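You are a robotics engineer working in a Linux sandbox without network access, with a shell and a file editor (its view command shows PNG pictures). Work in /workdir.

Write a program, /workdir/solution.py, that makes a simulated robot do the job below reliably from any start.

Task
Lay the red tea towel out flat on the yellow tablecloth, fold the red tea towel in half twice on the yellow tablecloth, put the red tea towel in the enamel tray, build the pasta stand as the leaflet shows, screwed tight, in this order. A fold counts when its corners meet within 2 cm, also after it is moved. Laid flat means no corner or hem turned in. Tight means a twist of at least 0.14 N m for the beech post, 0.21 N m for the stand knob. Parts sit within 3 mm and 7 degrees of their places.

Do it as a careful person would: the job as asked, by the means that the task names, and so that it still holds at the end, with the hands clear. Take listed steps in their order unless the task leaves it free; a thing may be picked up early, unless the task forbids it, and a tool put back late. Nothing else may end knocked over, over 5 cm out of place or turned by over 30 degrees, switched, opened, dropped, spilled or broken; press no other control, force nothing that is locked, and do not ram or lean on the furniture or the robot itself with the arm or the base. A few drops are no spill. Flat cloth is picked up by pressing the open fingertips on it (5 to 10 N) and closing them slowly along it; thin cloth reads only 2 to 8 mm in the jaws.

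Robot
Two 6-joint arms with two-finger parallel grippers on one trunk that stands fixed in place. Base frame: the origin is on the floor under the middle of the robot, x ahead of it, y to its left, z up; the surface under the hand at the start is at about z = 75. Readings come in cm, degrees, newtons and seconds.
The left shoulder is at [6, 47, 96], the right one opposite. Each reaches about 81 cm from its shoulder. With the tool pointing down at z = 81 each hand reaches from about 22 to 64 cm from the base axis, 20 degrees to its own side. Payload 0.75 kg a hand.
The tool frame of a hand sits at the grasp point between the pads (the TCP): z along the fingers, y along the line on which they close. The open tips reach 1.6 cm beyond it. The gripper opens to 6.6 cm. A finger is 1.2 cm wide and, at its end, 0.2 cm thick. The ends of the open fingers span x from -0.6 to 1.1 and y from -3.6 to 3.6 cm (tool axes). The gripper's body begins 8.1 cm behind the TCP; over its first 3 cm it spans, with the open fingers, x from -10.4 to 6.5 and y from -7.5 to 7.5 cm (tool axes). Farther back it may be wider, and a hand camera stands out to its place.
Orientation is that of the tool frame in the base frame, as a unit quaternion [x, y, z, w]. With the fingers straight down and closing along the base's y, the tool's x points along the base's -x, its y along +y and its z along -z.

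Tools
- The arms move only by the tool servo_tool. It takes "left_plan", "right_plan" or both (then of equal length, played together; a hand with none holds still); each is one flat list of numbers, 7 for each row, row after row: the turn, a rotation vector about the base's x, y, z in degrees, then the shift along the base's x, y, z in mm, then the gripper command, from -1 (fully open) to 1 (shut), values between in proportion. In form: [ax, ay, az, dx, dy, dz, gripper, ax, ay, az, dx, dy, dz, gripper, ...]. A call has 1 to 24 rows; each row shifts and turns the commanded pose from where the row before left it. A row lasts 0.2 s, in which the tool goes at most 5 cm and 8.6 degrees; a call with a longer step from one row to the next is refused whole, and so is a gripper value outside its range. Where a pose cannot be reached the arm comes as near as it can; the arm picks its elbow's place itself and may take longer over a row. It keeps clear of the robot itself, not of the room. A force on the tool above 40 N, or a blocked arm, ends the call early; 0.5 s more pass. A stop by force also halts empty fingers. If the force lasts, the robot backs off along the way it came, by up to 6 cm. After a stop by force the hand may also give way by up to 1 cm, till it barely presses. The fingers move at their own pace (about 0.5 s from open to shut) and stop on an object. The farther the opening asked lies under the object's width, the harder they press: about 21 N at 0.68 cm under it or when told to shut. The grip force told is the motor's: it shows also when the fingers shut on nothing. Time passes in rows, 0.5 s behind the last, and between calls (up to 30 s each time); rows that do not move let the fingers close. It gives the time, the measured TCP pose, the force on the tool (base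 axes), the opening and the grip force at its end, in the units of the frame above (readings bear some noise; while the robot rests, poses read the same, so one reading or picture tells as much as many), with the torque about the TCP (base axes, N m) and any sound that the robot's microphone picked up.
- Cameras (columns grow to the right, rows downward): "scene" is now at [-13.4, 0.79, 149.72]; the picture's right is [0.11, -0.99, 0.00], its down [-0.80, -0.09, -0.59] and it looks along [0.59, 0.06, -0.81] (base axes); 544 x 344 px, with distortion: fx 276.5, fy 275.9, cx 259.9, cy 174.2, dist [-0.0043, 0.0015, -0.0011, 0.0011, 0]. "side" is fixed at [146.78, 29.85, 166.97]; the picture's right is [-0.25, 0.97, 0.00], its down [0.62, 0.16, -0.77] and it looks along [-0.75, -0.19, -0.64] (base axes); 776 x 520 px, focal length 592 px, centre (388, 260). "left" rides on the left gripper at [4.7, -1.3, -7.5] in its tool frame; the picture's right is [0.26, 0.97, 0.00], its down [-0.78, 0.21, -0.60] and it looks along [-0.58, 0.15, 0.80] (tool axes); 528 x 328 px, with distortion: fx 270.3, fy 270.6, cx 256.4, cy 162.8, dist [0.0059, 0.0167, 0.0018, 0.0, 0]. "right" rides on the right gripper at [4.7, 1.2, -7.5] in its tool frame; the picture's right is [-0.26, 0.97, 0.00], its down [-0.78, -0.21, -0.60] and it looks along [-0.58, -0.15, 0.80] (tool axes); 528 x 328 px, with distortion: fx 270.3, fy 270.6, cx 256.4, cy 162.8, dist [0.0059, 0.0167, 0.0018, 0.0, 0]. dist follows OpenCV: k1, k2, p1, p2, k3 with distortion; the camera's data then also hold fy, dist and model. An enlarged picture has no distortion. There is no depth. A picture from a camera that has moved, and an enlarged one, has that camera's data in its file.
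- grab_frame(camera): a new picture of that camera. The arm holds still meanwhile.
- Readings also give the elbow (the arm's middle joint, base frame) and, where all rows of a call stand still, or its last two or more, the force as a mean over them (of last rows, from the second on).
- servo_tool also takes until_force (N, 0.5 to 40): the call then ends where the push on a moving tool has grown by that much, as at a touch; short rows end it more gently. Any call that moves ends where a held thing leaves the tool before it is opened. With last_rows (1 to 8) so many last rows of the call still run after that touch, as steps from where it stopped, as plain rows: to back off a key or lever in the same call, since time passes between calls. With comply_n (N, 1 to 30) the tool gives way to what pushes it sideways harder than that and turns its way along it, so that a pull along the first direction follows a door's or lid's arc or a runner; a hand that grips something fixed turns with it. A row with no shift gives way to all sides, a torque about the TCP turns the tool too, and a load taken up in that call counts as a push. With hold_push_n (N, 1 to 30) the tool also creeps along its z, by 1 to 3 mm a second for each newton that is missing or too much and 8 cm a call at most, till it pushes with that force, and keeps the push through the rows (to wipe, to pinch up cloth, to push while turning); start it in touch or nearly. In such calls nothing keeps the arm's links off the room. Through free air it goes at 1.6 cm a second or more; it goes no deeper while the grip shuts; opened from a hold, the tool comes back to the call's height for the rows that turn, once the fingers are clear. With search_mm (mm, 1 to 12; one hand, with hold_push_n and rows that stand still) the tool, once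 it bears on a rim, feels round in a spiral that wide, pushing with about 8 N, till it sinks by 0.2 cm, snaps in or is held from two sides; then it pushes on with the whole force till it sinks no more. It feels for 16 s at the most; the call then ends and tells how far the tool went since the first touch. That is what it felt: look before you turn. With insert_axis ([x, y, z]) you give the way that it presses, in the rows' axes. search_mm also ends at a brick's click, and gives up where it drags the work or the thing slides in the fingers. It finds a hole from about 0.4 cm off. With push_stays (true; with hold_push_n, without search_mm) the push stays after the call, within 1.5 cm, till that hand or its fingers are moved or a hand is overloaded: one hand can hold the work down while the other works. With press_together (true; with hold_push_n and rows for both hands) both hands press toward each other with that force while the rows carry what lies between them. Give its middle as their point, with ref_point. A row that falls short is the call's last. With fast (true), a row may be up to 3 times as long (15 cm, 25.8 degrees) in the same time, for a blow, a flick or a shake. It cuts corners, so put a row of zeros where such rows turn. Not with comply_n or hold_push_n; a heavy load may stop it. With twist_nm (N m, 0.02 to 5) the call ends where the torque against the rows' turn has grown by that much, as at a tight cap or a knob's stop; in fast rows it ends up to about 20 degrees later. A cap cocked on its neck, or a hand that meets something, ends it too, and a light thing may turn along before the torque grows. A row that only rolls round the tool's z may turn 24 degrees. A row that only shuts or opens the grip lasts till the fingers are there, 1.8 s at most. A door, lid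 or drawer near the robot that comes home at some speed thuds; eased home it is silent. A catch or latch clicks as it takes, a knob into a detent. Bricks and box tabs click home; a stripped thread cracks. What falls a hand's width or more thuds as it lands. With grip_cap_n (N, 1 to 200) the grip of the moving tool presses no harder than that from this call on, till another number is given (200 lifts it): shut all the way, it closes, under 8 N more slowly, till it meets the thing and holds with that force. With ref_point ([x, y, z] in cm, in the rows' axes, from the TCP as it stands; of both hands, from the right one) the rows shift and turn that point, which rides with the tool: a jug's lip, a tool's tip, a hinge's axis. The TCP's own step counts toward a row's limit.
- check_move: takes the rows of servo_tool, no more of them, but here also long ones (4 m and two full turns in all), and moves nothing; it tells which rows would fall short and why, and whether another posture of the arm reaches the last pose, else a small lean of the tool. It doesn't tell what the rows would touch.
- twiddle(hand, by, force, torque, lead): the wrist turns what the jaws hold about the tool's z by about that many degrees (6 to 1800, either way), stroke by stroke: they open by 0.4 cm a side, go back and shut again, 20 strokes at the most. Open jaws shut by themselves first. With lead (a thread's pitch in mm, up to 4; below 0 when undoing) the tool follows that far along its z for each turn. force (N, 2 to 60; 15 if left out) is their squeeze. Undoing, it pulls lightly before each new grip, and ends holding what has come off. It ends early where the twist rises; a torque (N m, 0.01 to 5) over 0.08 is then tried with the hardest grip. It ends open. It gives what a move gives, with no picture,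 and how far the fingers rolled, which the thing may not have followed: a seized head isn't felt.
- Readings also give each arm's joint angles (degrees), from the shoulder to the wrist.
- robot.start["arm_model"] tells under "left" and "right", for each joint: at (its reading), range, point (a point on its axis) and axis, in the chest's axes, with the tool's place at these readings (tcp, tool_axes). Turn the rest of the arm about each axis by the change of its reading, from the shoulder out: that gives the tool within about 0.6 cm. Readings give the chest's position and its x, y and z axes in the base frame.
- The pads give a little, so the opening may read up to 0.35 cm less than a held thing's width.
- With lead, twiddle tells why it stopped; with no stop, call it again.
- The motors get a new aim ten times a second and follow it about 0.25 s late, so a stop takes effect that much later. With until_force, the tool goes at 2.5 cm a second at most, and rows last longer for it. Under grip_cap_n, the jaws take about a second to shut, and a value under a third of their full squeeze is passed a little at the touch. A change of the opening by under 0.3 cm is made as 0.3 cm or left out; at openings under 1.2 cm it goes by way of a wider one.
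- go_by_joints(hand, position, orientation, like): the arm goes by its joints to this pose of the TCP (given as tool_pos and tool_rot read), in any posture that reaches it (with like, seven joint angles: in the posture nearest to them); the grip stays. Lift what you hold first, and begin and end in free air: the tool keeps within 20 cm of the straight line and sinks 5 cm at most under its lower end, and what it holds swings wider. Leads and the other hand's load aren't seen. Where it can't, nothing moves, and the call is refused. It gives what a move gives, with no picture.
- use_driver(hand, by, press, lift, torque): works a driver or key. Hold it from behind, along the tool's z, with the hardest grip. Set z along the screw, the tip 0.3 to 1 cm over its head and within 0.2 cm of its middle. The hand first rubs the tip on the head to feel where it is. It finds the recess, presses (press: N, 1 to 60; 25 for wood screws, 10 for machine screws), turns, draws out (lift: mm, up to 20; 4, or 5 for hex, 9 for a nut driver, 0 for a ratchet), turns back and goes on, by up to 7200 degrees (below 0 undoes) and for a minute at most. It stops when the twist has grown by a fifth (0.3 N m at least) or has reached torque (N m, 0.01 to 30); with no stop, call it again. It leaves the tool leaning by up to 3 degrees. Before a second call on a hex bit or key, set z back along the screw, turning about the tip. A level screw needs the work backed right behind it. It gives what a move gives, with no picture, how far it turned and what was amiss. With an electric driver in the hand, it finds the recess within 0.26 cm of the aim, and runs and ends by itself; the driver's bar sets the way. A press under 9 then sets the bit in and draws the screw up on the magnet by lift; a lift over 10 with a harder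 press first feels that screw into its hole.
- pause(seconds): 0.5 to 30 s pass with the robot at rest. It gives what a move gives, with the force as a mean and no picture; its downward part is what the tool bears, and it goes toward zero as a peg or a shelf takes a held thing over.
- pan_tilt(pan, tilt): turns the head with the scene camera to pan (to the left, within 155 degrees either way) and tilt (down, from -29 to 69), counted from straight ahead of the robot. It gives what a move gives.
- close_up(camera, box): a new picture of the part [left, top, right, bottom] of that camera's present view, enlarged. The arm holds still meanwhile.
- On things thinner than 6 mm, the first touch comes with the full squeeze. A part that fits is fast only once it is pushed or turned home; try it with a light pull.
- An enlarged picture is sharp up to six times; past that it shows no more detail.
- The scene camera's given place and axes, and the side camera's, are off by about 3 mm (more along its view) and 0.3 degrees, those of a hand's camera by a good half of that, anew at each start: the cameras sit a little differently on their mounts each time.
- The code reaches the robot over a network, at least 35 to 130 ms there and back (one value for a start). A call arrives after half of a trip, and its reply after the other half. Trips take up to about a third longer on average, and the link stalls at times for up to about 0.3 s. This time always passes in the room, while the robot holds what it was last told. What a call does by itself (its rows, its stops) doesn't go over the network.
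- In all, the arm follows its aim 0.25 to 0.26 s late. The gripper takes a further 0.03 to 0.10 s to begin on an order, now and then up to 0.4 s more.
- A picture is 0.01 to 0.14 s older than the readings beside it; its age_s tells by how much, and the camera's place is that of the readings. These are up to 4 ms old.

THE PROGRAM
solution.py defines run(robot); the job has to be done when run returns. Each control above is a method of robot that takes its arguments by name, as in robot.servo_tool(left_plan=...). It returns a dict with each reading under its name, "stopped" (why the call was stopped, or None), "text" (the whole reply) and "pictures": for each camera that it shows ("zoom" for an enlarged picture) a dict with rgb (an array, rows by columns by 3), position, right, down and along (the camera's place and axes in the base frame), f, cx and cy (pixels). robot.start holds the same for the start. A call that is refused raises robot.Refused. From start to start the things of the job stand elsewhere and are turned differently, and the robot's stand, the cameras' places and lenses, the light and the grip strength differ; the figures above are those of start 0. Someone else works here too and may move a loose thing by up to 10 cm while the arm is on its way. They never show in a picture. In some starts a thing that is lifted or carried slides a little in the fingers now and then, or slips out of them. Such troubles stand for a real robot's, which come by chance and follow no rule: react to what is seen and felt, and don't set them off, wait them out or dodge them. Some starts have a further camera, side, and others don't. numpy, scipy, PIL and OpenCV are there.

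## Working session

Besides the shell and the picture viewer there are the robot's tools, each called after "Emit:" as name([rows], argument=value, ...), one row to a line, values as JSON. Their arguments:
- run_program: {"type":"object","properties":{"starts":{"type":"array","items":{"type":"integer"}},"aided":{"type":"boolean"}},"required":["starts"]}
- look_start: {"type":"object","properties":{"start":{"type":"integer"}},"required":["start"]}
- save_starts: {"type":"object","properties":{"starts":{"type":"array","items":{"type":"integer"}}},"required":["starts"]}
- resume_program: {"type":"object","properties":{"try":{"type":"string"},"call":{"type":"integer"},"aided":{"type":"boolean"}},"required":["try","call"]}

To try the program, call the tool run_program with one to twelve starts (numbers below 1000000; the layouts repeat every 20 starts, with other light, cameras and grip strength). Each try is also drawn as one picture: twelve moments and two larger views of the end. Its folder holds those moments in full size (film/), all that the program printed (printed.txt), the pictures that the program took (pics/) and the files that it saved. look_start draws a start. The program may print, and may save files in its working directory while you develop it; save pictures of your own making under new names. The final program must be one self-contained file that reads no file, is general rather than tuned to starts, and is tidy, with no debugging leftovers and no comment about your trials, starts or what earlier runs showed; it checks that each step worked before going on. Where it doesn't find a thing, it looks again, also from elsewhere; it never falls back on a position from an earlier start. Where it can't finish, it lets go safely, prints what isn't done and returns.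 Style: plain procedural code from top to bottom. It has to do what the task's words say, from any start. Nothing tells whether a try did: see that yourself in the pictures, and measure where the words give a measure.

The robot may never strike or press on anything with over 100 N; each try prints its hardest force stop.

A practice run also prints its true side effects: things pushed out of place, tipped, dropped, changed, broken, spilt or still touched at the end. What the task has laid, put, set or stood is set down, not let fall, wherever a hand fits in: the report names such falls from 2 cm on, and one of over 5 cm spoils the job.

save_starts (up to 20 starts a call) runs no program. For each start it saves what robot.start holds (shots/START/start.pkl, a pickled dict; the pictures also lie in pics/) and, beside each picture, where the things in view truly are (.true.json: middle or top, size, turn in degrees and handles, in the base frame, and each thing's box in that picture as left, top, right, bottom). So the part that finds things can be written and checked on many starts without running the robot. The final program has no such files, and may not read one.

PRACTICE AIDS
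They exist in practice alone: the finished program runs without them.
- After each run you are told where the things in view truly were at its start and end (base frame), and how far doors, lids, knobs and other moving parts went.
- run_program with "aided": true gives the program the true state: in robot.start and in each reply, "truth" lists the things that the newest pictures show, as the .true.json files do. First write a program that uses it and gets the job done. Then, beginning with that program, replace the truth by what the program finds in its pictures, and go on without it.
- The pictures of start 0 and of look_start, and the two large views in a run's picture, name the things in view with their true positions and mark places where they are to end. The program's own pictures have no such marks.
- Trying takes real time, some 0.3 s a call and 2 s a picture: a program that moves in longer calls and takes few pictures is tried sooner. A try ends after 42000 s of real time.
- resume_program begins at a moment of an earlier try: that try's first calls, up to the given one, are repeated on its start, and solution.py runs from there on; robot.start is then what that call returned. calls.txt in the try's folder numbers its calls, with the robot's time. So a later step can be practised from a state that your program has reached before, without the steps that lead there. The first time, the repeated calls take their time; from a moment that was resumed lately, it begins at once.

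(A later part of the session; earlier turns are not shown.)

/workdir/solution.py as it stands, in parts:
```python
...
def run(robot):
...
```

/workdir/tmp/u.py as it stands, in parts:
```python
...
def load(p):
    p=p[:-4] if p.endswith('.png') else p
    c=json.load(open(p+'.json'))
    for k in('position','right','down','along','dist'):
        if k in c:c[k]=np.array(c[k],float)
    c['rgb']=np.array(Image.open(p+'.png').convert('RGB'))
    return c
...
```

View /workdir/tmp/m.png

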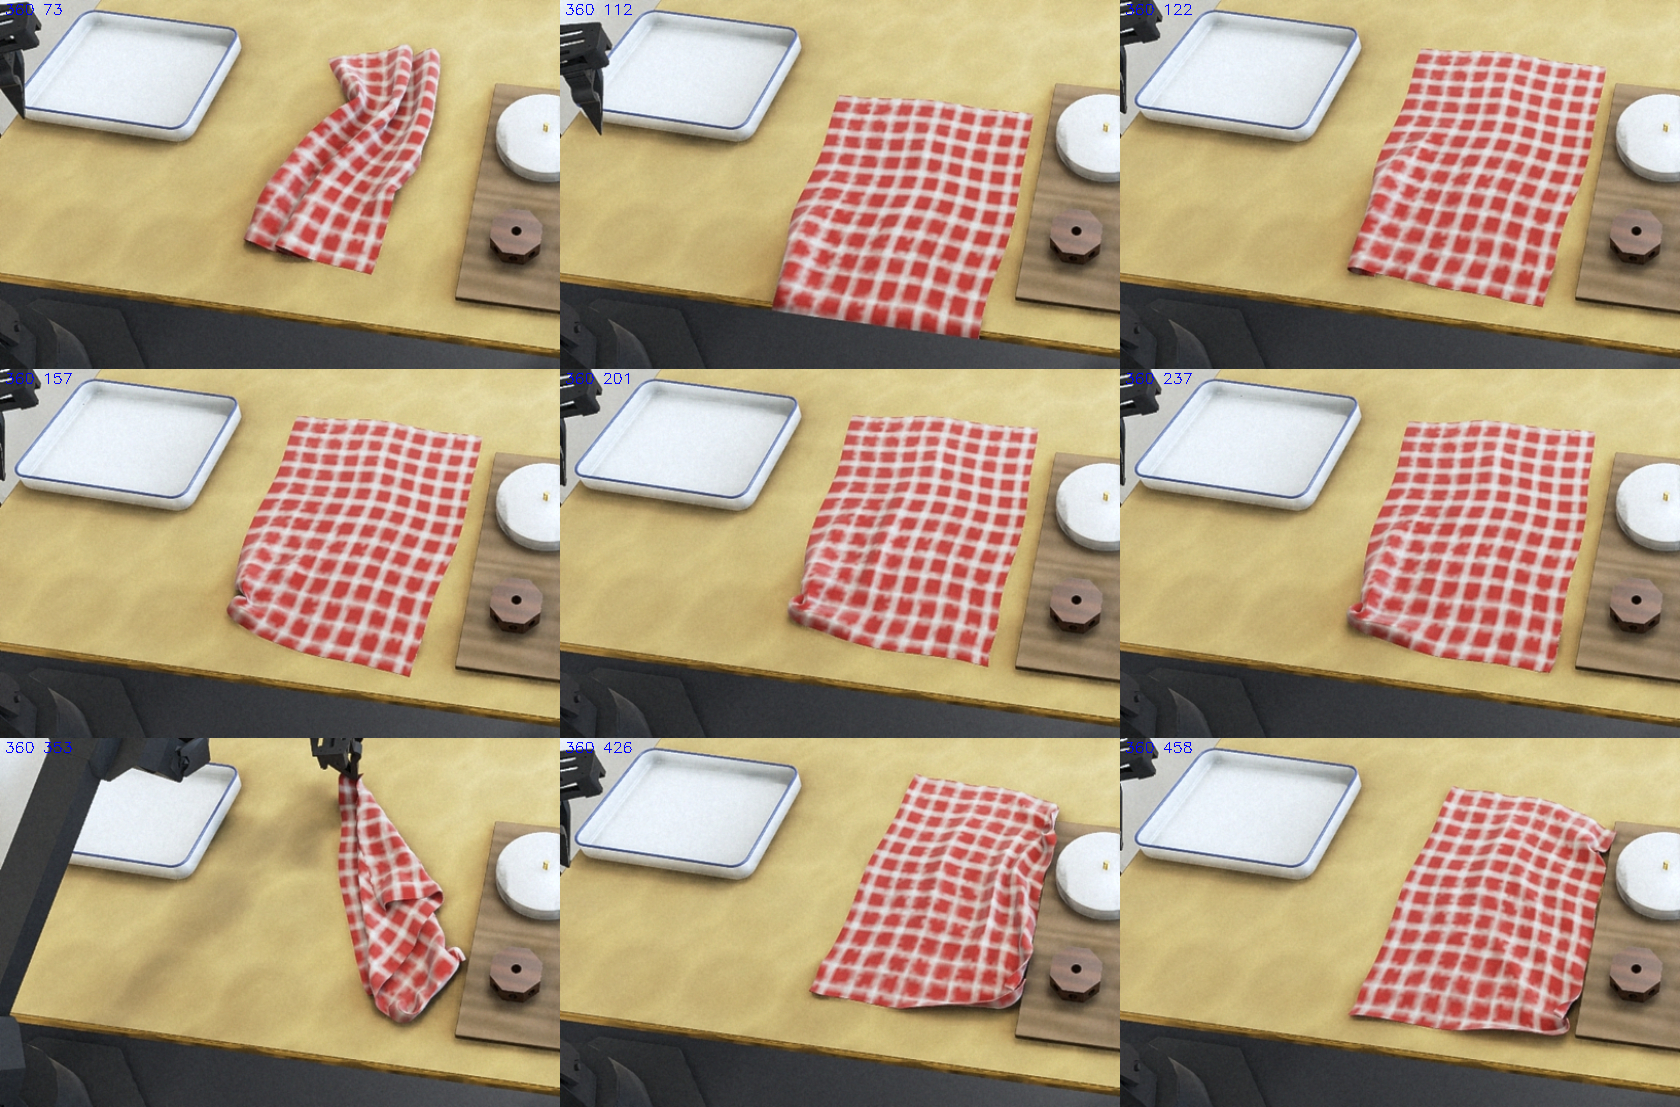

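```bash
cd /workdir && for k in 363 371 375 378; do echo $k: $(ls runs/166_start$k/pics | grep zoom.png | sed 's/_zoom.png//' | sort -n | awk '$1>58 && $1<420' | tr '\n' ' '); done; sed -n 460,864p src/towel.py
```

```text
363: 061 062 063 066 075 076 077 079 088 090 114 117 124 125 126 128 155 157 164 173 174 175 177 185 187 195 197 210 214 218 223 228 231 235 237 244 246 254 255 257 264 266 276 289 301 302 305 312 314 322 324 336 340 342 344 350 353 361 362 383 390 392 410 419
371: 061 062 063 066 075 076 077 079 087 089 114 116 123 124 125 128 156 158 166 175 176 177 180 204 206 213 222 223 224 226 232 234 259 262 269 278 279 280 282 289 292 299 301 313 316 319 323 326 329 331 339 341 348 349 352 358 360 370 382 395 396 398 405 408 415 417
375: 060 061 062 065 074 075 076 078 086 088 120 122 130 131 132 134 159 161 169 178 179 180 182 204 206 213 214 215 217 225 227 235 237 244 247 260 263 266 270 273 276 279 286 288 297 299 309 322 334 335 337 345 347 354 356 368 371 373 375 381 383 391 392 415
378: 063 064 067 076 080 081 082 083 084 085 086 087 088 091 093 101 102 103 106 113 115 137 139 146 147 148 150 171 173 181 182 183 185 210 211 213 220 222 247 249 257 265 266 268 279 283 285 295 300 306 308 316 318 327 330 346 348 369 371 378 379 380 382 390 392 398 400 406 409 416 418
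    middle, best = corners.mean(0), (np.inf, None)
    inner = np.array([inside_corner(corners, k) for k in range(4)])
    for start in np.linspace(np.linspace(inner[0], inner[1], 17), np.linspace(inner[3], inner[2], 17), 25).reshape(-1, 3):
        end, arm = goal + rot(turn * UP) @ (start - corners[1]), start - middle
        off = np.radians(wrap(bearing(end - start) - bearing(arm)))
        turned = off - 2 * np.arctan(np.tan(off / 2) * np.exp(-norm(end - start) * norm(arm) / (norm(arm) ** 2 + (0.29 * apart(*corners[::2])) ** 2)))
        ahead = ((corners - start) @ unit(end - start)).max()
        cost = abs(np.degrees(turned) - turn) + 0.7 * max(ahead - 12, 0) + 0.05 * ahead + max(apart(start, shoulder("left")) - 55, 0)
        if end[0] > S["edge"] + 2.2 and cost < best[0]:
            best = cost, [start, end]
    log("slide", turn, best[0], *np.ravel(best[1] or [])[[0, 1, 3, 4]])
    need(best[1], "the towel cannot be slid into place")
    stroke(best[1], np.clip(turn, -35, 35))


def push_out(length):
    """Slides the towel out over the table's edge, a little askew, till the right hand reaches its far edge; returns what is seen of it then."""
    for k in range(8):
        towel = see_towel()
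        corners = towel["corners"]
        yaw = bearing(corners[2] - corners[1]) - 90
        centre = shoulder("right") + 2.3 * heading(yaw) + 11 * heading(yaw + 90)
        goal = on_table(0, 0.9)
        goal[0] = min(centre[0] + np.sqrt(max((REACH - 2.3) ** 2 - (goal[1] - centre[1]) ** 2, 0)), S["edge"] + 0.7 * length)
        lying = (goal[0] - S["edge"] + (corners[2, 0] - corners[1, 0]) / 2) / heading(yaw)[0]
        log('out', yaw, goal, lying / length, apart(corners[1], centre))
        if abs(yaw + 3) > 9 or corners[1, 0] > goal[0] + (17 if lying > (0.465 - 0.008 * k) * length else 5):
            slide(corners, on_table(np.clip(corners[1, 0] - S["edge"] - 11, 0.78 * length, length + 2), 0.9), ASKEW - yaw)
        elif corners[1, 0] > goal[0] + 5:
            slide(corners, goal - vec(0.3, 0.3, 0), np.clip(ASKEW - yaw, -4, 0))
        elif apart(corners[1], centre) > REACH - 1.3 or corners[1, 1] < S["board"] - 0.7:
            stroke(inside_corner(corners, 1) + np.outer((0, apart(goal, corners[1]) + 0.5), unit(goal - corners[1])))
        else:
            return towel
    raise Failed("the towel is not where both hands reach it")


def sides_at(towel, back):
    """Where the towel's right and left side are, that far from its far edge."""
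    corners, outline = towel["corners"], towel["outline"]
    v = unit(corners[2] - corners[1])
    across = outline[abs((outline - corners[1]) @ np.cross(UP, v) - back) < 1]
    right = (across - corners[1:3].mean(0)) @ v < 0
    need(right.any() and not right.all(), "the towel's sides are not to be seen")
    return np.array([across[right].mean(0), across[~right].mean(0)])


def take_far_edge(towel, length, layers):
    """Both hands gather the far edge at its ends and draw the near end up onto the table by it.

    Returns the span between the hands, and how far from the towel's side the left one holds it.
    """
    corners = towel["corners"]
    v = unit(corners[2] - corners[1])
    inward = np.cross(UP, v)
    pair = corners[1] + np.outer((sides_at(towel, 3) - corners[1]) @ v + vec(INSET, -2 * INSET), v)
    pair = np.array([edge_at(towel["outline"], point, inward) - 0.1 * inward for point in pair])
    log('planned', pair[:, :2].ravel())
    gather(dict(right=(pair[0], inward), left=(pair[1], inward)), layers, False, BITE[layers], LEAD[layers], exact=True)
    hs('shut'); peek(layers == 2)
    unjam(*((HANDS,) if layers == 1 else (["left"], 0.95, 1)))
    span, moved = min(apart(*pair), (tips("left") - tips("right")) @ v + 0.3), 0
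    if layers == 2:
        moved = step_aside("left", inward)
        follow(lines({hand: [(pose(hand)[0] + 0.5 * UP, pose(hand)[1])] for hand in HANDS}, 0.13))
        hs('bear'); peek(True)
    hs('pinched'); tw('pinched'); log('lean', angle(pose('right')[1][:, 2], -UP))
    S["twist"] = dict.fromkeys(HANDS, 0)
    pair = level_pair(0, INSET + 1.2, span - moved)
    both([raised(both_tips(), 0.5, 1.5), raised(both_tips(), 2, 5), raised(pair, 0.85 * length - 1.8, 0.2 * length + 5.4)], 1.2, True)
    both([raised(pair, length / 2 + 6, 0.32 * length)], 1.2)
    S['span'] = span; checkpoint('drawn%d' % layers)
    return span - moved, 2 * INSET + moved


def near_corners():
    """The corners of the end that trails from the hands."""
    outline = towel_in(see_table())["outline"]
    return np.array([outline[outline @ way < (outline @ way).min() + 0.15].mean(0) - 0.2 * way for way in (heading(40), heading(-45))])


def lower_half(pair):
    """How far the towel's near edge and its crease lie ahead of two places, or None."""
    m, v = table_map(see_table()), unit(pair[1] - pair[0])
    u, beside = np.cross(v, UP), np.arange(-2, apart(*pair) + 3, 0.3)
    found = []
    for ahead, beyond in ((np.arange(4, -7, -0.1), ~m["towel"]), (np.arange(8, 25, 0.1), m["bare"])):
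        grid = cells(pair[0] + beside[:, None, None] * v + ahead[:, None] * u)[..., ::-1]
        towel, beyond = (sample(mask.astype(np.float32), grid) > 0.5 for mask in (m["towel"], beyond))
        rows, steps = np.nonzero(towel[:, :-18] & towel[:, 10:-8] & ~towel[:, 11:-7] & beyond[:, 14:-4] & beyond[:, 18:])
        if len(rows) < 12:
            return None
        line = least_squares(lambda c: np.polyval(c, beside[rows]) - ahead[steps + 10], (0, 0), loss="soft_l1", f_scale=0.2).x
        found.append(np.polyval(line, (0, apart(*pair))))
    return found


def swing(pair, length, radii, tilt, inward):
    """Carries the held edge down an arc about the middle of the towel, whose near edge is at pair; the left hand keeps that far inward."""
    v = unit(pair[1] - pair[0])
    arc = [(length / 2 - radii * heading(a)[0], np.maximum((radii - 0.8) * heading(a)[1], 1.6)) for a in (85, 62, 40, 20, 0)]
    both([raised(pair + np.outer(along, np.cross(v, UP)) - np.outer((0, inward), v), 0, height) for along, height in arc], 1.2, True, tilt)


def swing_over(span, inset, length, tilt, spare, within, beyond=0.0):
    """Lays the held edge over the end that trails from it, anew with a wider or narrower swing till the crease is at half the length.

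    A wider swing of the left hand would also roll up the right side along the diagonal, unless it keeps inward.
    A folded right side looks short enough while its crease still lies flat; one more swing, wider there by beyond, rolls that up.
    """
    near = near_corners()
    hs('drawn'); tw('drawn'); errs('drawn'); log('near', near[:, :2].ravel(), 'span', span)
    v = unit(near[1] - near[0])
    pair, u = near[1] - np.outer(inset + vec(span, 0), v), np.cross(v, UP)
    radii, drawn, excess, inward = length / 2 - 6.4 + 0.4 * spare, both_tips(), np.zeros(2), 0.0
    for _ in range(8):
        if excess.min() < -0.6:
            both([drawn], 1.2)
        swing(pair, length, radii, tilt, inward)
        edge, crease = lower_half(pair) or (np.zeros(2), length / 2 - spare)
        pair = pair + np.outer(edge, u)
        excess = crease + spare - edge - length / 2
        log('SWING', radii, 'edge', edge, 'excess', excess, 'along', (both_tips() - pair) @ u, inward)
        excess = 0.85 * excess + 0.15 * excess[::-1]
        wider = np.clip(length / 2 - (both_tips() - pair) @ u + np.minimum(excess, np.maximum(0.6, excess - 0.6)), length / 2 - 7.5, length / 2 - 2)
        even = (excess > -0.55) & (excess < within)
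        if even.all():
            break
        by, radii = (wider - radii) * ~even, np.where(even, radii, wider)
        inward = np.clip(inward + 0.58 * by[1] - np.clip(excess[0] + 0.1, -0.8, 0.4), 0, 2.2)
    if beyond and excess[0] > -0.2:
        swing(pair, length, vec(max(wider[0] + beyond, length / 2 - 5), radii[1] - 0.1), tilt, inward)
    hs('low'); tw('low')
    let_go(*HANDS, width=3.2)


def brush_off():
    """Takes the open hands away toward the robot, which tips over what stands up between their fingers."""
    carry({hand: [fingertips(hand, tips(hand) - back * heading(0), height, yaw_of(hand), 9) for back, height in ((0.5, 2.8), (4.5, 3.8))] for hand in HANDS}, 1.2, rest=0)


def turn_out_hem(back):
    """The edge that was held lies rolled up; it unrolls when both hands slide the folded towel out over the table's edge and back."""
    for _ in range(4):
        towel = see_towel()
        errs('released'); checkpoint('released')
        corners, sides = towel["corners"], sides_at(towel, 3.5)
        pair = sides + np.outer((2.3, -0.13 * apart(*sides)), unit(sides[1] - sides[0]))
        if apart(pair[0], shoulder("right")) < REACH + 10.8:
            break
        stroke(inside_corner(corners, 0) + np.array([ORIGIN, on_table(0.8, 1.2) - corners[0]]))
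    hover({hand: fingertips(hand, point, 0.7, 90) for hand, point in zip(("right", "left"), pair)})
    bear({hand: still([0] * 5) for hand in HANDS}, 4, push_stays=True)
    errs('pressed')
    while posture("right", *fingertips("right", on_table(back + 0.5, 3.8), 0.4, 90, 0)) is None and back > 10:
        back -= 0.5
    for x in (1.3, back):
        rub(dict(zip(("right", "left"), level_pair(x, 3.8, apart(*pair) + 0.7))), 90, 0)
        hs('slid'); tw('slid')
    rise(HANDS, TABLE + 5, rest=0)


def measured(*size, within=2.5):
    """The corners of the towel, which has to have that length and width; it is drawn up first if it hangs over the table's edge."""
    corners = see_towel()["corners"]
    if corners[::3, 0].min() < S["edge"] + 0.3 and sides_of(corners)[::2].min() < size[0] - 2:
        draw_up(size[0])
        corners = see_towel()["corners"]
    log('sides', sides_of(corners)); errs('now')
    need(abs(sides_of(corners) - np.tile(size, 2)).max() < within, "the towel does not lie evenly")
    return corners


def fold_once():
    """Lays the towel's far half over its near one."""
    length, width = TOWEL
    measured(length, width)
    span, inset = take_far_edge(push_out(length), length, 1)
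    swing_over(span - 0.4, inset + 0.3, length, -20, SPARE[1], (0.45, 0.25))


def fold_again():
    """Folds the doubled towel in half; the outer layer has the longer way round the crease."""
    length, width = TOWEL[1], TOWEL[0] / 2
    measured(length, width, within=3)
    swing_over(*take_far_edge(push_out(length), length, 2), length, 9, SPARE[2], (0.55, 0.5), 0.65)
    brush_off()


def turn_round():
    """Drags the once folded towel round by the left end of its crease, till its right side faces the robot."""
    corners = measured(TOWEL[0] / 2, TOWEL[1], within=4.5)
    stroke([inside_corner(corners, 2), *(on_table(*at) for at in TURN)], -60)


def pat(corner, inward):
    """Wipes open and presses down a corner that a grip has left curled up."""
    yaw, top = bearing(corner - shoulder("left")), corner[2] - TABLE
    travel({"left": fingertips("left", corner + 4.5 * inward, top + 3, yaw, 0)}, TABLE + 8, opening=0, rest=0)
    for way in (((4.5, 0.7), (2.5, 0.3)), ((2.3, 1.0), (1.4, 0.3))):
        carry({"left": [fingertips("left", corner + at * inward, top + height, yaw, 0) for at, height in way]}, 1.0, 0)
        bear({"left": still([0] * 3)}, 3)
        hs('pat')
    rise(["left"], TABLE + 5, rest=0)
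    errs('PATTED')


def from_above(point, yaw):
    """A picture of the left hand's camera from straight over point, looking on toward yaw."""
    R = tool(yaw, -22)
    travel({"left": (drawn_in("left", point + 30 * UP - R @ S["mount"]["left"]["eye"], R, 2), R)}, TABLE + 8, opening=OPEN, rest=3)
    return look("left")


def see_layers(corner, inward, beside, fold):
    """Looks at a corner of the folded towel; returns the corner, how far the top layer ends short of it, and how much more than half the length lies under that."""
    half, yaw = TOWEL[fold - 1] / 2, closing_along(inward, corner, "left")
    m = table_map(from_above(corner + 2 * beside + (half - 5) * inward - 7 * heading(yaw), yaw), TABLE + 0.3)
    outline = places(largest(m["towel"]))
    edge = edge_at(outline, edge_at(outline, corner + 3.5 * inward, beside) + 3 * beside, inward)
    over = apart(edge, edge_at(outline, edge, -inward)) - half
    least = max(2 * over - 2.4 if fold == 1 else over - 0.5, -0.6)
    short = (np.angle(stripes_at(m, edge, inward, 4.2) / S["stripes"][fold]) / (2 * np.pi) * STRIPE - least) % STRIPE + least
    return edge - 3 * beside, short, over


def jog(edge, way, short):
    """One finger pins what shows beyond the top layer at that point of the edge, and the other draws the top layer up to it."""
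    inset, wide, slope = max(0.42, short - 1.6), 5.0, 5
    by = min(short - inset + 0.7, 2.3)
    R = rot(slope * np.cross(way, UP)) @ tool(closing_along(way, edge, "left"))
    p = edge + (inset + wide / 2 + 0.15) * way - R @ FINGERTIP
    travel({"left": (p - 1.5 * way + 4.5 * UP, R)}, TABLE + 8, opening=wide)
    p = p + edge_off("left", edge, way) * way
    for height in (2.5, 0.6):
        reach({"left": (p + height * UP, R)}, 0.3, 1.5)
    hs('down')
    press({"left": slope * np.sign(R[:, 1] @ way)}, 6)
    hs('pressed'); peek(True)
    S["grip"]["left"] = wide - by
    bear({"left": sum((row((ORIGIN, LEVEL), (-by / 8 * way, LEVEL), wide - by * k / 4) for k in range(1, 5)), [])}, 6)
    peek(True)
    shift("left", 2.5 * UP + 0.6 * way, rest=0)


def even_up(k, crease, fold):
    """Makes the layers meet at the towel's corner k, which lies across that fold from the corner crease; tells whether they do."""
    corners = see_towel()["corners"]
    beside = unit(corners[crease - 2] - corners[k])
    inward = np.cross(beside, UP) * np.sign(np.cross(beside, UP) @ (corners[crease] - corners[k]))
    corner, short, over = see_layers(corners[k], inward, beside, fold)
    for _ in range(2):
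        if short > 1.15 - 0.25 * fold:
            jog(corner + 4 * beside, unit(inward - 0.4 * (fold - 1) * beside), short)
            errs('JOGGED')
        pat(corner + 0.4 * inward + 0.4 * fold * UP, unit(inward + beside))
        corner, short, over = see_layers(corner, inward, beside, fold)
        if short < 0.9:
            break
    return short < 1.9 and over < 1.3


def see_packet():
    """The corners of the twice folded towel."""
    towel = see_towel()
    size = np.sort(cv2.minAreaRect(towel["outline"][:, :2].astype(np.float32))[1])
    log('packet', size); errs('now')
    need(abs(size - np.sort(TOWEL) / 2 - 0.5).max() < 3, "the towel is not folded evenly")
    return towel["corners"]


def side_in(m, low, high):
    """Where between low and high a map shows the table's left side."""
    return step_in(m, np.float32(~m["bare"]), 1, ((S["edge"] + 3, low), (S["edge"] + 18, min(high, AREA[1][1] - 1)))) + 0.1


def find_side(m):
    """Where the table ends on the left, judged by a map and then more exactly from beside the left hand's fingertips."""
    rough = side_in(m, S["board"] + 55, np.inf)
    travel({"left": fingertips("left", vec(S["edge"] + 8.8, rough - 2, TABLE), 3, 60)}, TABLE + 8, opening=OPEN, rest=3)
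    side = side_in(table_map(look("left"), TABLE), rough - 2.4, rough + 2.4)
    log('SIDE', rough, side)
    return side


def slide_to_side():
    """Slides the folded towel to the table's left side till its four corners stand out over it; returns where to take them, and how it is turned."""
    for _ in range(4):
        m = table_map(from_above(on_table(-2, 48.5) + 6 * UP, 20), TABLE)
        side = S["side"] = S.get("side") or find_side(m)
        x, y, _ = places(np.dstack(np.indices(m["towel"].shape))).transpose(2, 0, 1)
        within = (x > S["edge"] + 1) & (y < side - 1.5)
        if (m["towel"] & within).sum() * CELL ** 2 < 150:
            m = see_towel()["map"]
        outline = largest(m["towel"] & within)
        need(len(outline) > 100, "the towel is not to be seen")
        S["towel"], (tip, yaw) = places(outline), open_corner(m, filled(outline, within))
        start, end = tip - PINNED * heading(yaw + DIAGONAL), vec(S["edge"] + 8.8, side - 1.4, TABLE)
        log('overhang', side, 'tip', tip, 'yaw', yaw, end - start); tw('seen')
        if start[1] > end[1] - 2.5:
            return vec(tip[0] + 0.8, side + 0.7, TABLE - 0.1), yaw
        stroke(np.linspace(start, end, 3), np.clip(68 - yaw, -apart(start, end), apart(start, end)), 1.5)
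    raise Failed("the towel's corners do not stand out over the table's side")


def take_stack(point):
    """The left hand takes the four corners by their faces, one finger under them, and lifts the towel till it hangs from them."""
    for yaw in range(20, 70, 2):
        R = rot(-75 * heading(yaw)) @ tool(yaw)
        if posture("left", point + vec(0, 1.2, -1.2) - R @ FINGERTIP, R) is not None:
            break
    rolled, before = R @ rot(-14 * UP), vec(-6, 1.5, 0)
    travel({"left": (point + before - rolled @ FINGERTIP, rolled)}, TABLE + 16, opening=OPEN)
    log('yaw', yaw); hs('before'); peek(True); tw('before')
    reach({"left": (point - rolled @ FINGERTIP, rolled)}, 0.3, 1.2)
    hs('round'); peek(True); tw('round')
    grip("left", 0, grip_cap_n=SQUEEZE)
    if grip("left", 0) < 0.15:
        let_go("left", width=OPEN)
        shift("left", before)
        raise Failed("the hand did not get hold of the towel's corners")
    hs('clamped'); peek(True); errs('CLAMPED')
    path = [(point + vec(0, -back, up), rot(dip * heading(10)) @ R) for back, up, dip in ((0, 3, 10), (2, 9, 48), (7, 25, 48))]
    need(carry({"left": [(p - R @ FINGERTIP, R) for p, R in path]}, 1.5), "the towel slipped from the hand")
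    hs('hangs'); errs('HANGS'); tw('hangs')


def lay_in_tray():
    """Lifts the folded towel by its corners and lays it down trailing along the tray's diagonal."""
    tray = see_tray()
    point, turned = slide_to_side()
    take_stack(point)
    middle, yaw = tray_in(see_table()) or tray
    log('tray', middle, yaw)
    held, R, back = tips("left"), pose("left")[1], -heading(yaw + DIAGONAL)
    R = rot(min(yaw - turned - 2, 42) * UP) @ rot(max(angle(R[:, 2], -UP) - 40, 0) * unit(np.cross(UP, R[:, 2]))) @ R
    start, end = at_height(middle + 13.5 * back, held[2]), middle - 7.2 * back + (0.8 + angle(R[:, 2], -UP) / 20) * UP
    for way in ([start], [at_height(start, TABLE + 21.5), (start + end) / 2 - 1.5 * UP], [end]):
        need(carry({"left": [(p - R @ FINGERTIP, R) for p in way]}, 1.2, rest=3), "the towel slipped from the hand")
        hs('carried'); errs('CARRIED'); tw('carried')
    let_go("left", width=2.4)
    shift("left", -5 * R[:, 2], step=1.0)
    sz('in', middle, 13); errs('IN'); tw('in')


def in_tray():
    middle, yaw = see_tray()
    outline = places(largest(table_map(see_table(), TABLE + 1)["checks"]))
    log('in tray', abs((outline - middle) @ rot(yaw * UP)).max(0))
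    return len(outline) and (abs((outline - middle) @ rot(yaw * UP))[:, :2] < vec(*TRAY) / 2 + 1.8).all()


def fold_and_stow():
    """Does the towel's steps, with the tray slid aside; tells whether the corners meet, which only the last pass may leave undone."""
    leeway, last = 0.5 * S["failures"], S["failures"] == PASSES - 1
    attempt(move_tray, (on_table(31.5, TOWEL[1] + 10.5 + TRAY[0] / 2), 90))
    attempt(lay_flat, leeway, tries=8)
    attempt(fold_once)
    attempt(turn_out_hem, 14.5)
    checkpoint('fold1')
    attempt(turn_round)
    checkpoint('turned')
    even = attempt(even_up, 3, 0, 1) and attempt(even_up, 2, 1, 1)
    need(even or last, "the corners do not meet after the first fold")
    checkpoint('even1')
    attempt(fold_again)
    attempt(turn_out_hem, 16.5)
    checkpoint('fold2')
    see_packet()
    even = attempt(even_up, 3, 2, 2) and even
    need(even or last, "the corners do not meet after the second fold")
    checkpoint('even2')
    attempt(lay_in_tray)
    checkpoint('in')
    need(in_tray(), "the towel is not in the tray")
    return even


def make_room():
    """Finds the free part of the tablecloth; if the right hand could not work there, pushes the board with the stand's parts a little aside."""
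    see_towel()
    S["edge"], S["board"] = free_area(table_map(see_table(), TABLE))
    log('edge', S["edge"], S["board"])
    first, goal = S["board"], max(S["board"] - 3.9, shoulder("right")[1] + 59)
    for _ in range(3 * (first > goal + 1.5)):
        if S["board"] > goal + 0.7:
            stroke([on_table(22, 2.2), on_table(22, goal - S["board"] + 0.4)])
            let_down()
            S["board"] = free_area(table_map(see_table(), TABLE))[1]
            log('board', S["board"])
    if S["board"] != first:
        survey()


def tidy_towel():
    attempt(make_room)
    try:
        even = attempt(fold_and_stow, tries=PASSES)
    finally:
        if "home" in S:
            attempt(move_tray, S["home"], tries=5)
    checkpoint('towel'); errs('END')
    need(in_tray(), "the towel has not stayed in the tray")
    need(even, "the towel is in the tray, but its corners do not meet")
    need(S["lay flat"], "the towel is folded and in the tray, but a corner was turned in when it was laid out")
```

```bash
cd /workdir && cat > tmp/pv.py <<'EOF'
# pv.py COLS W RUN_startK n1 n2 ... : pictures of a final-build run; env C="l,t,r,b" crop in fractions
import sys,cv2,numpy as np,glob,os
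cols,W=int(sys.argv[1]),int(sys.argv[2]);ims=[];run=None
C=[float(x) for x in os.environ.get('C','0,0,1,1').split(',')]
for a in sys.argv[3:]:
    if '_start' in a: run=a;continue
    f=glob.glob(f'/workdir/runs/{run}/pics/{int(a):03d}_*.png')[0]
    im=cv2.imread(f);h,w=im.shape[:2];im=im[int(C[1]*h):int(C[3]*h),int(C[0]*w):int(C[2]*w)]
    im=cv2.resize(im,(W,int(W*.66*(C[3]-C[1])/(C[2]-C[0]))),interpolation=cv2.INTER_AREA);cv2.putText(im,run[-3:]+' '+a,(4,14),0,.5,(255,0,0));ims.append(im)
while len(ims)%cols: ims.append(ims[0]*0)
cv2.imwrite('/workdir/tmp/m.png',np.vstack([np.hstack(ims[i:i+cols]) for i in range(0,len(ims),cols)]))
EOF
C=0.33,0.05,0.93,0.92 python3 tmp/pv.py 5 350 166_start363 75 124 173 166_start371 75 123 175 222 278 166_start375 74 130 178 213 166_start378 101 146 181 257 378 166_start360 73 122 157
```

```text
(no output)
```

View /workdir/tmp/m.png

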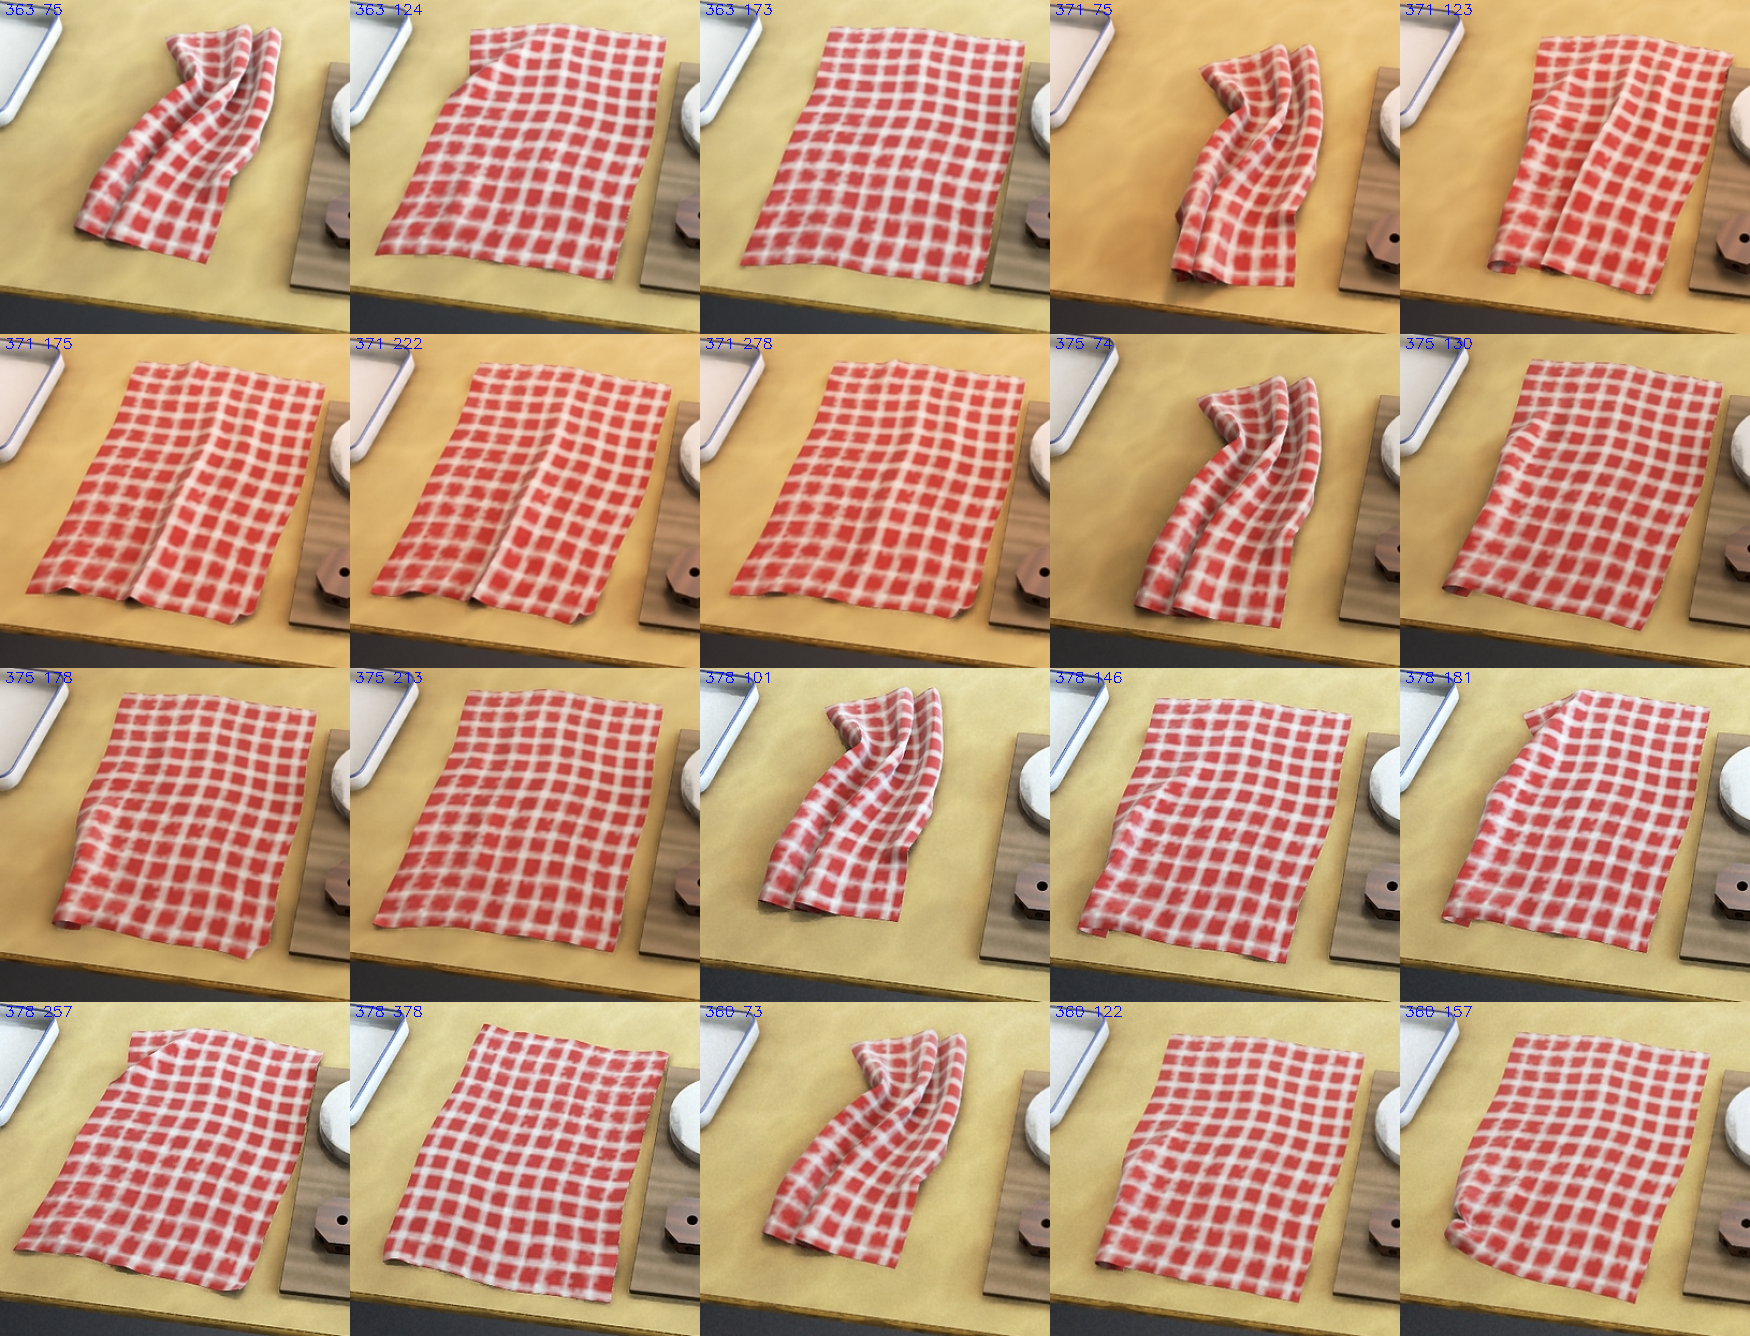

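```bash
cd /workdir && cat tmp/L.py; cat > tmp/fp.py <<'EOF'
import sys,json,glob,cv2,numpy as np
sys.path.append('/workdir/tmp')
from L import *
def fpic(run,n):
    f=glob.glob(f'/workdir/runs/{run}/pics/{int(n):03d}_*.png')[0]
    d=json.load(open(f[:-4]+'.json'));d['rgb']=cv2.imread(f)[...,::-1].copy();return d
EOF
grep -n "^def look" -A32 src/vision.py; grep -n "^def picture\|^def camera" -A14 src/vision.py
```

```text
import sys,pickle,glob,numpy as np,cv2
sys.path.append('/workdir/tmp'); import u
ns=u.lib('core','vision','parts','cloth','towel','stand'); ns['log']=lambda *a:None
np.set_printoptions(precision=2,suppress=True,linewidth=200)
globals().update({k:v for k,v in ns.items() if not k.startswith('__')})
def state(run,cp):
    S.clear(); S.update(pickle.load(open(f'/workdir/runs/{run}/cp_{cp}.pkl','rb')))
def picture(run,name):
    return pickle.load(open(sorted(glob.glob(f'/workdir/runs/{run}/pic_{name}*.pkl'))[0],'rb'))
323:def look(camera, points=None, margin=1.0):
324-    """A new picture; with points, enlarged to show them and margin cm round them."""
325-    if points is not None:
326-        view, points = whole_view(camera), np.atleast_2d(points)
327-        pixels = project(view, points)
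328-        room = margin * view["f"] / norm(points.mean(0) - view["eye"])
329-        low, high = np.maximum(pixels.min(0) - room, 0), np.minimum(pixels.max(0) + room, view["size"])
330-        share = max(((high - low) / view["size"]).max(), 1 / 6)
331-        if share < 0.85:
332-            size = share * view["size"]
333-            corner = np.clip((low + high - size) / 2, 0, view["size"] - size)
334-            box = [int(v) for v in np.r_[corner, corner + size].round()]
335-            return aimed(camera, call("close_up", camera=camera, box=box)["pictures"]["zoom"])
336-    return aimed(camera, call("grab_frame", camera=camera)["pictures"][camera])
337-
338-
339-def point_head(pan, tilt):
340-    call("pan_tilt", pan=pan, tilt=tilt)
341-    S["lens"]["scene"] = prepared(call("grab_frame", camera="scene")["pictures"]["scene"])
342-
343-
344-def viewpoint(hand, target, yaw, lean, distance, slant=22):
345-    """The tool pose from which the hand camera has target at that distance, clear of the fingers."""
346-    R = tool(yaw, lean)
347-    eye = S["mount"][hand]["eye"]
348-    way = unit(vec(-np.tan(np.radians(slant)), -eye[1] / 9, 1))
349-    return target - R @ (eye + distance * way), R
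350-
351-
352-def park(*hands, height=TABLE + 20):
353-    """Takes hands up and out of the scene camera's way."""
354-    sides = {hand: np.sign(shoulder(hand)[1]) for hand in hands or HANDS}
355-    travel({hand: (shoulder(hand) + vec(25, 8 * side, 9), tool(15 * side)) for hand, side in sides.items()}, height)
```

```bash
cd /workdir && for k in 365 367 376; do echo $k: $(ls runs/166_start$k/pics | grep png | sed 's/.png//;s/_zoom//;s/_left/L/;s/_right/R/' | sort -n | awk '$1+0>110 && $1+0<480' | tr '\n' ' '); done;  for k in 378; do echo $k: $(ls runs/166_start$k/pics | grep png | sed 's/.png//;s/_zoom//;s/_left/L/;s/_right/R/' | sort -n | awk '$1+0>375 && $1+0<600' | tr '\n' ' '); done
```

```text
365: 120 123 130 139 140 141 143 151 153 161 163 171 173 174R 175L 187 190 194 197 201 204 206 214 216 224 225 227 234 236 246 248L 257L 259 261L 269L 272 273 275 282 284 292 294 295R 296L 307 310 312 318 320 328 329 331L 333L 349L 351L 366L 368 370L 372L 374 376 386L 394 403 404 405 407 415 416 417 419 421 435 437R 445 447 448 459 460 461 463 464 465 467 468 469 475 476
367: 122 125 133 142 143 144 146 154 156 164 167 168R 169L 179 182 187 191 195 199 202 204 212 214 223 224 226 234 236 246 248L 257L 259 261L 270L 272 273 275 283 285 292 294 295R 296L 305 308 310 316 318 326 327 329L 331L 346L 348 350L 352L 354 356 366L 375 384 385 386 388 396 397 398 400 402 411 412 413 415 430 432R 441 444 445 460 461 462 466 467 468 470 471 472 477 478
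376: 122 124 132 134 135 137 145 147 155 157 158R 159L 173 177 180 184 187 191 193 202 204 214 216L 225L 227 229L 238L 240 241 243 251 253 261 263 264R 265L 278 281 287 289 296 297 300L 302L 317L 319 321L 323L 325 327 337L 345 353 354 355 357 365 366 367 369 371 388 390R 400 403 404 419 420 421 425 426 427 429 430 431 438 439 446 447 455 456 464 465 473 474
378: 378 379 380 382 390 392 398 400 406 409 416 418 419R 420L 429 433 438 442 445 449 452 455 460 463 466 473 475 483 485 495 497L 499L 514L 517L 531L 533 535L 537L 553L 555L 571L 573 574 576 586 588
```

```bash
cd /workdir && python3 tmp/pv.py 4 430 166_start365 318 328 331 366 372 403 166_start367 326 346 352 384 166_start376 296 317 323 353 166_start378 473 495 497 531 535 571
```

```text
(no output)
```

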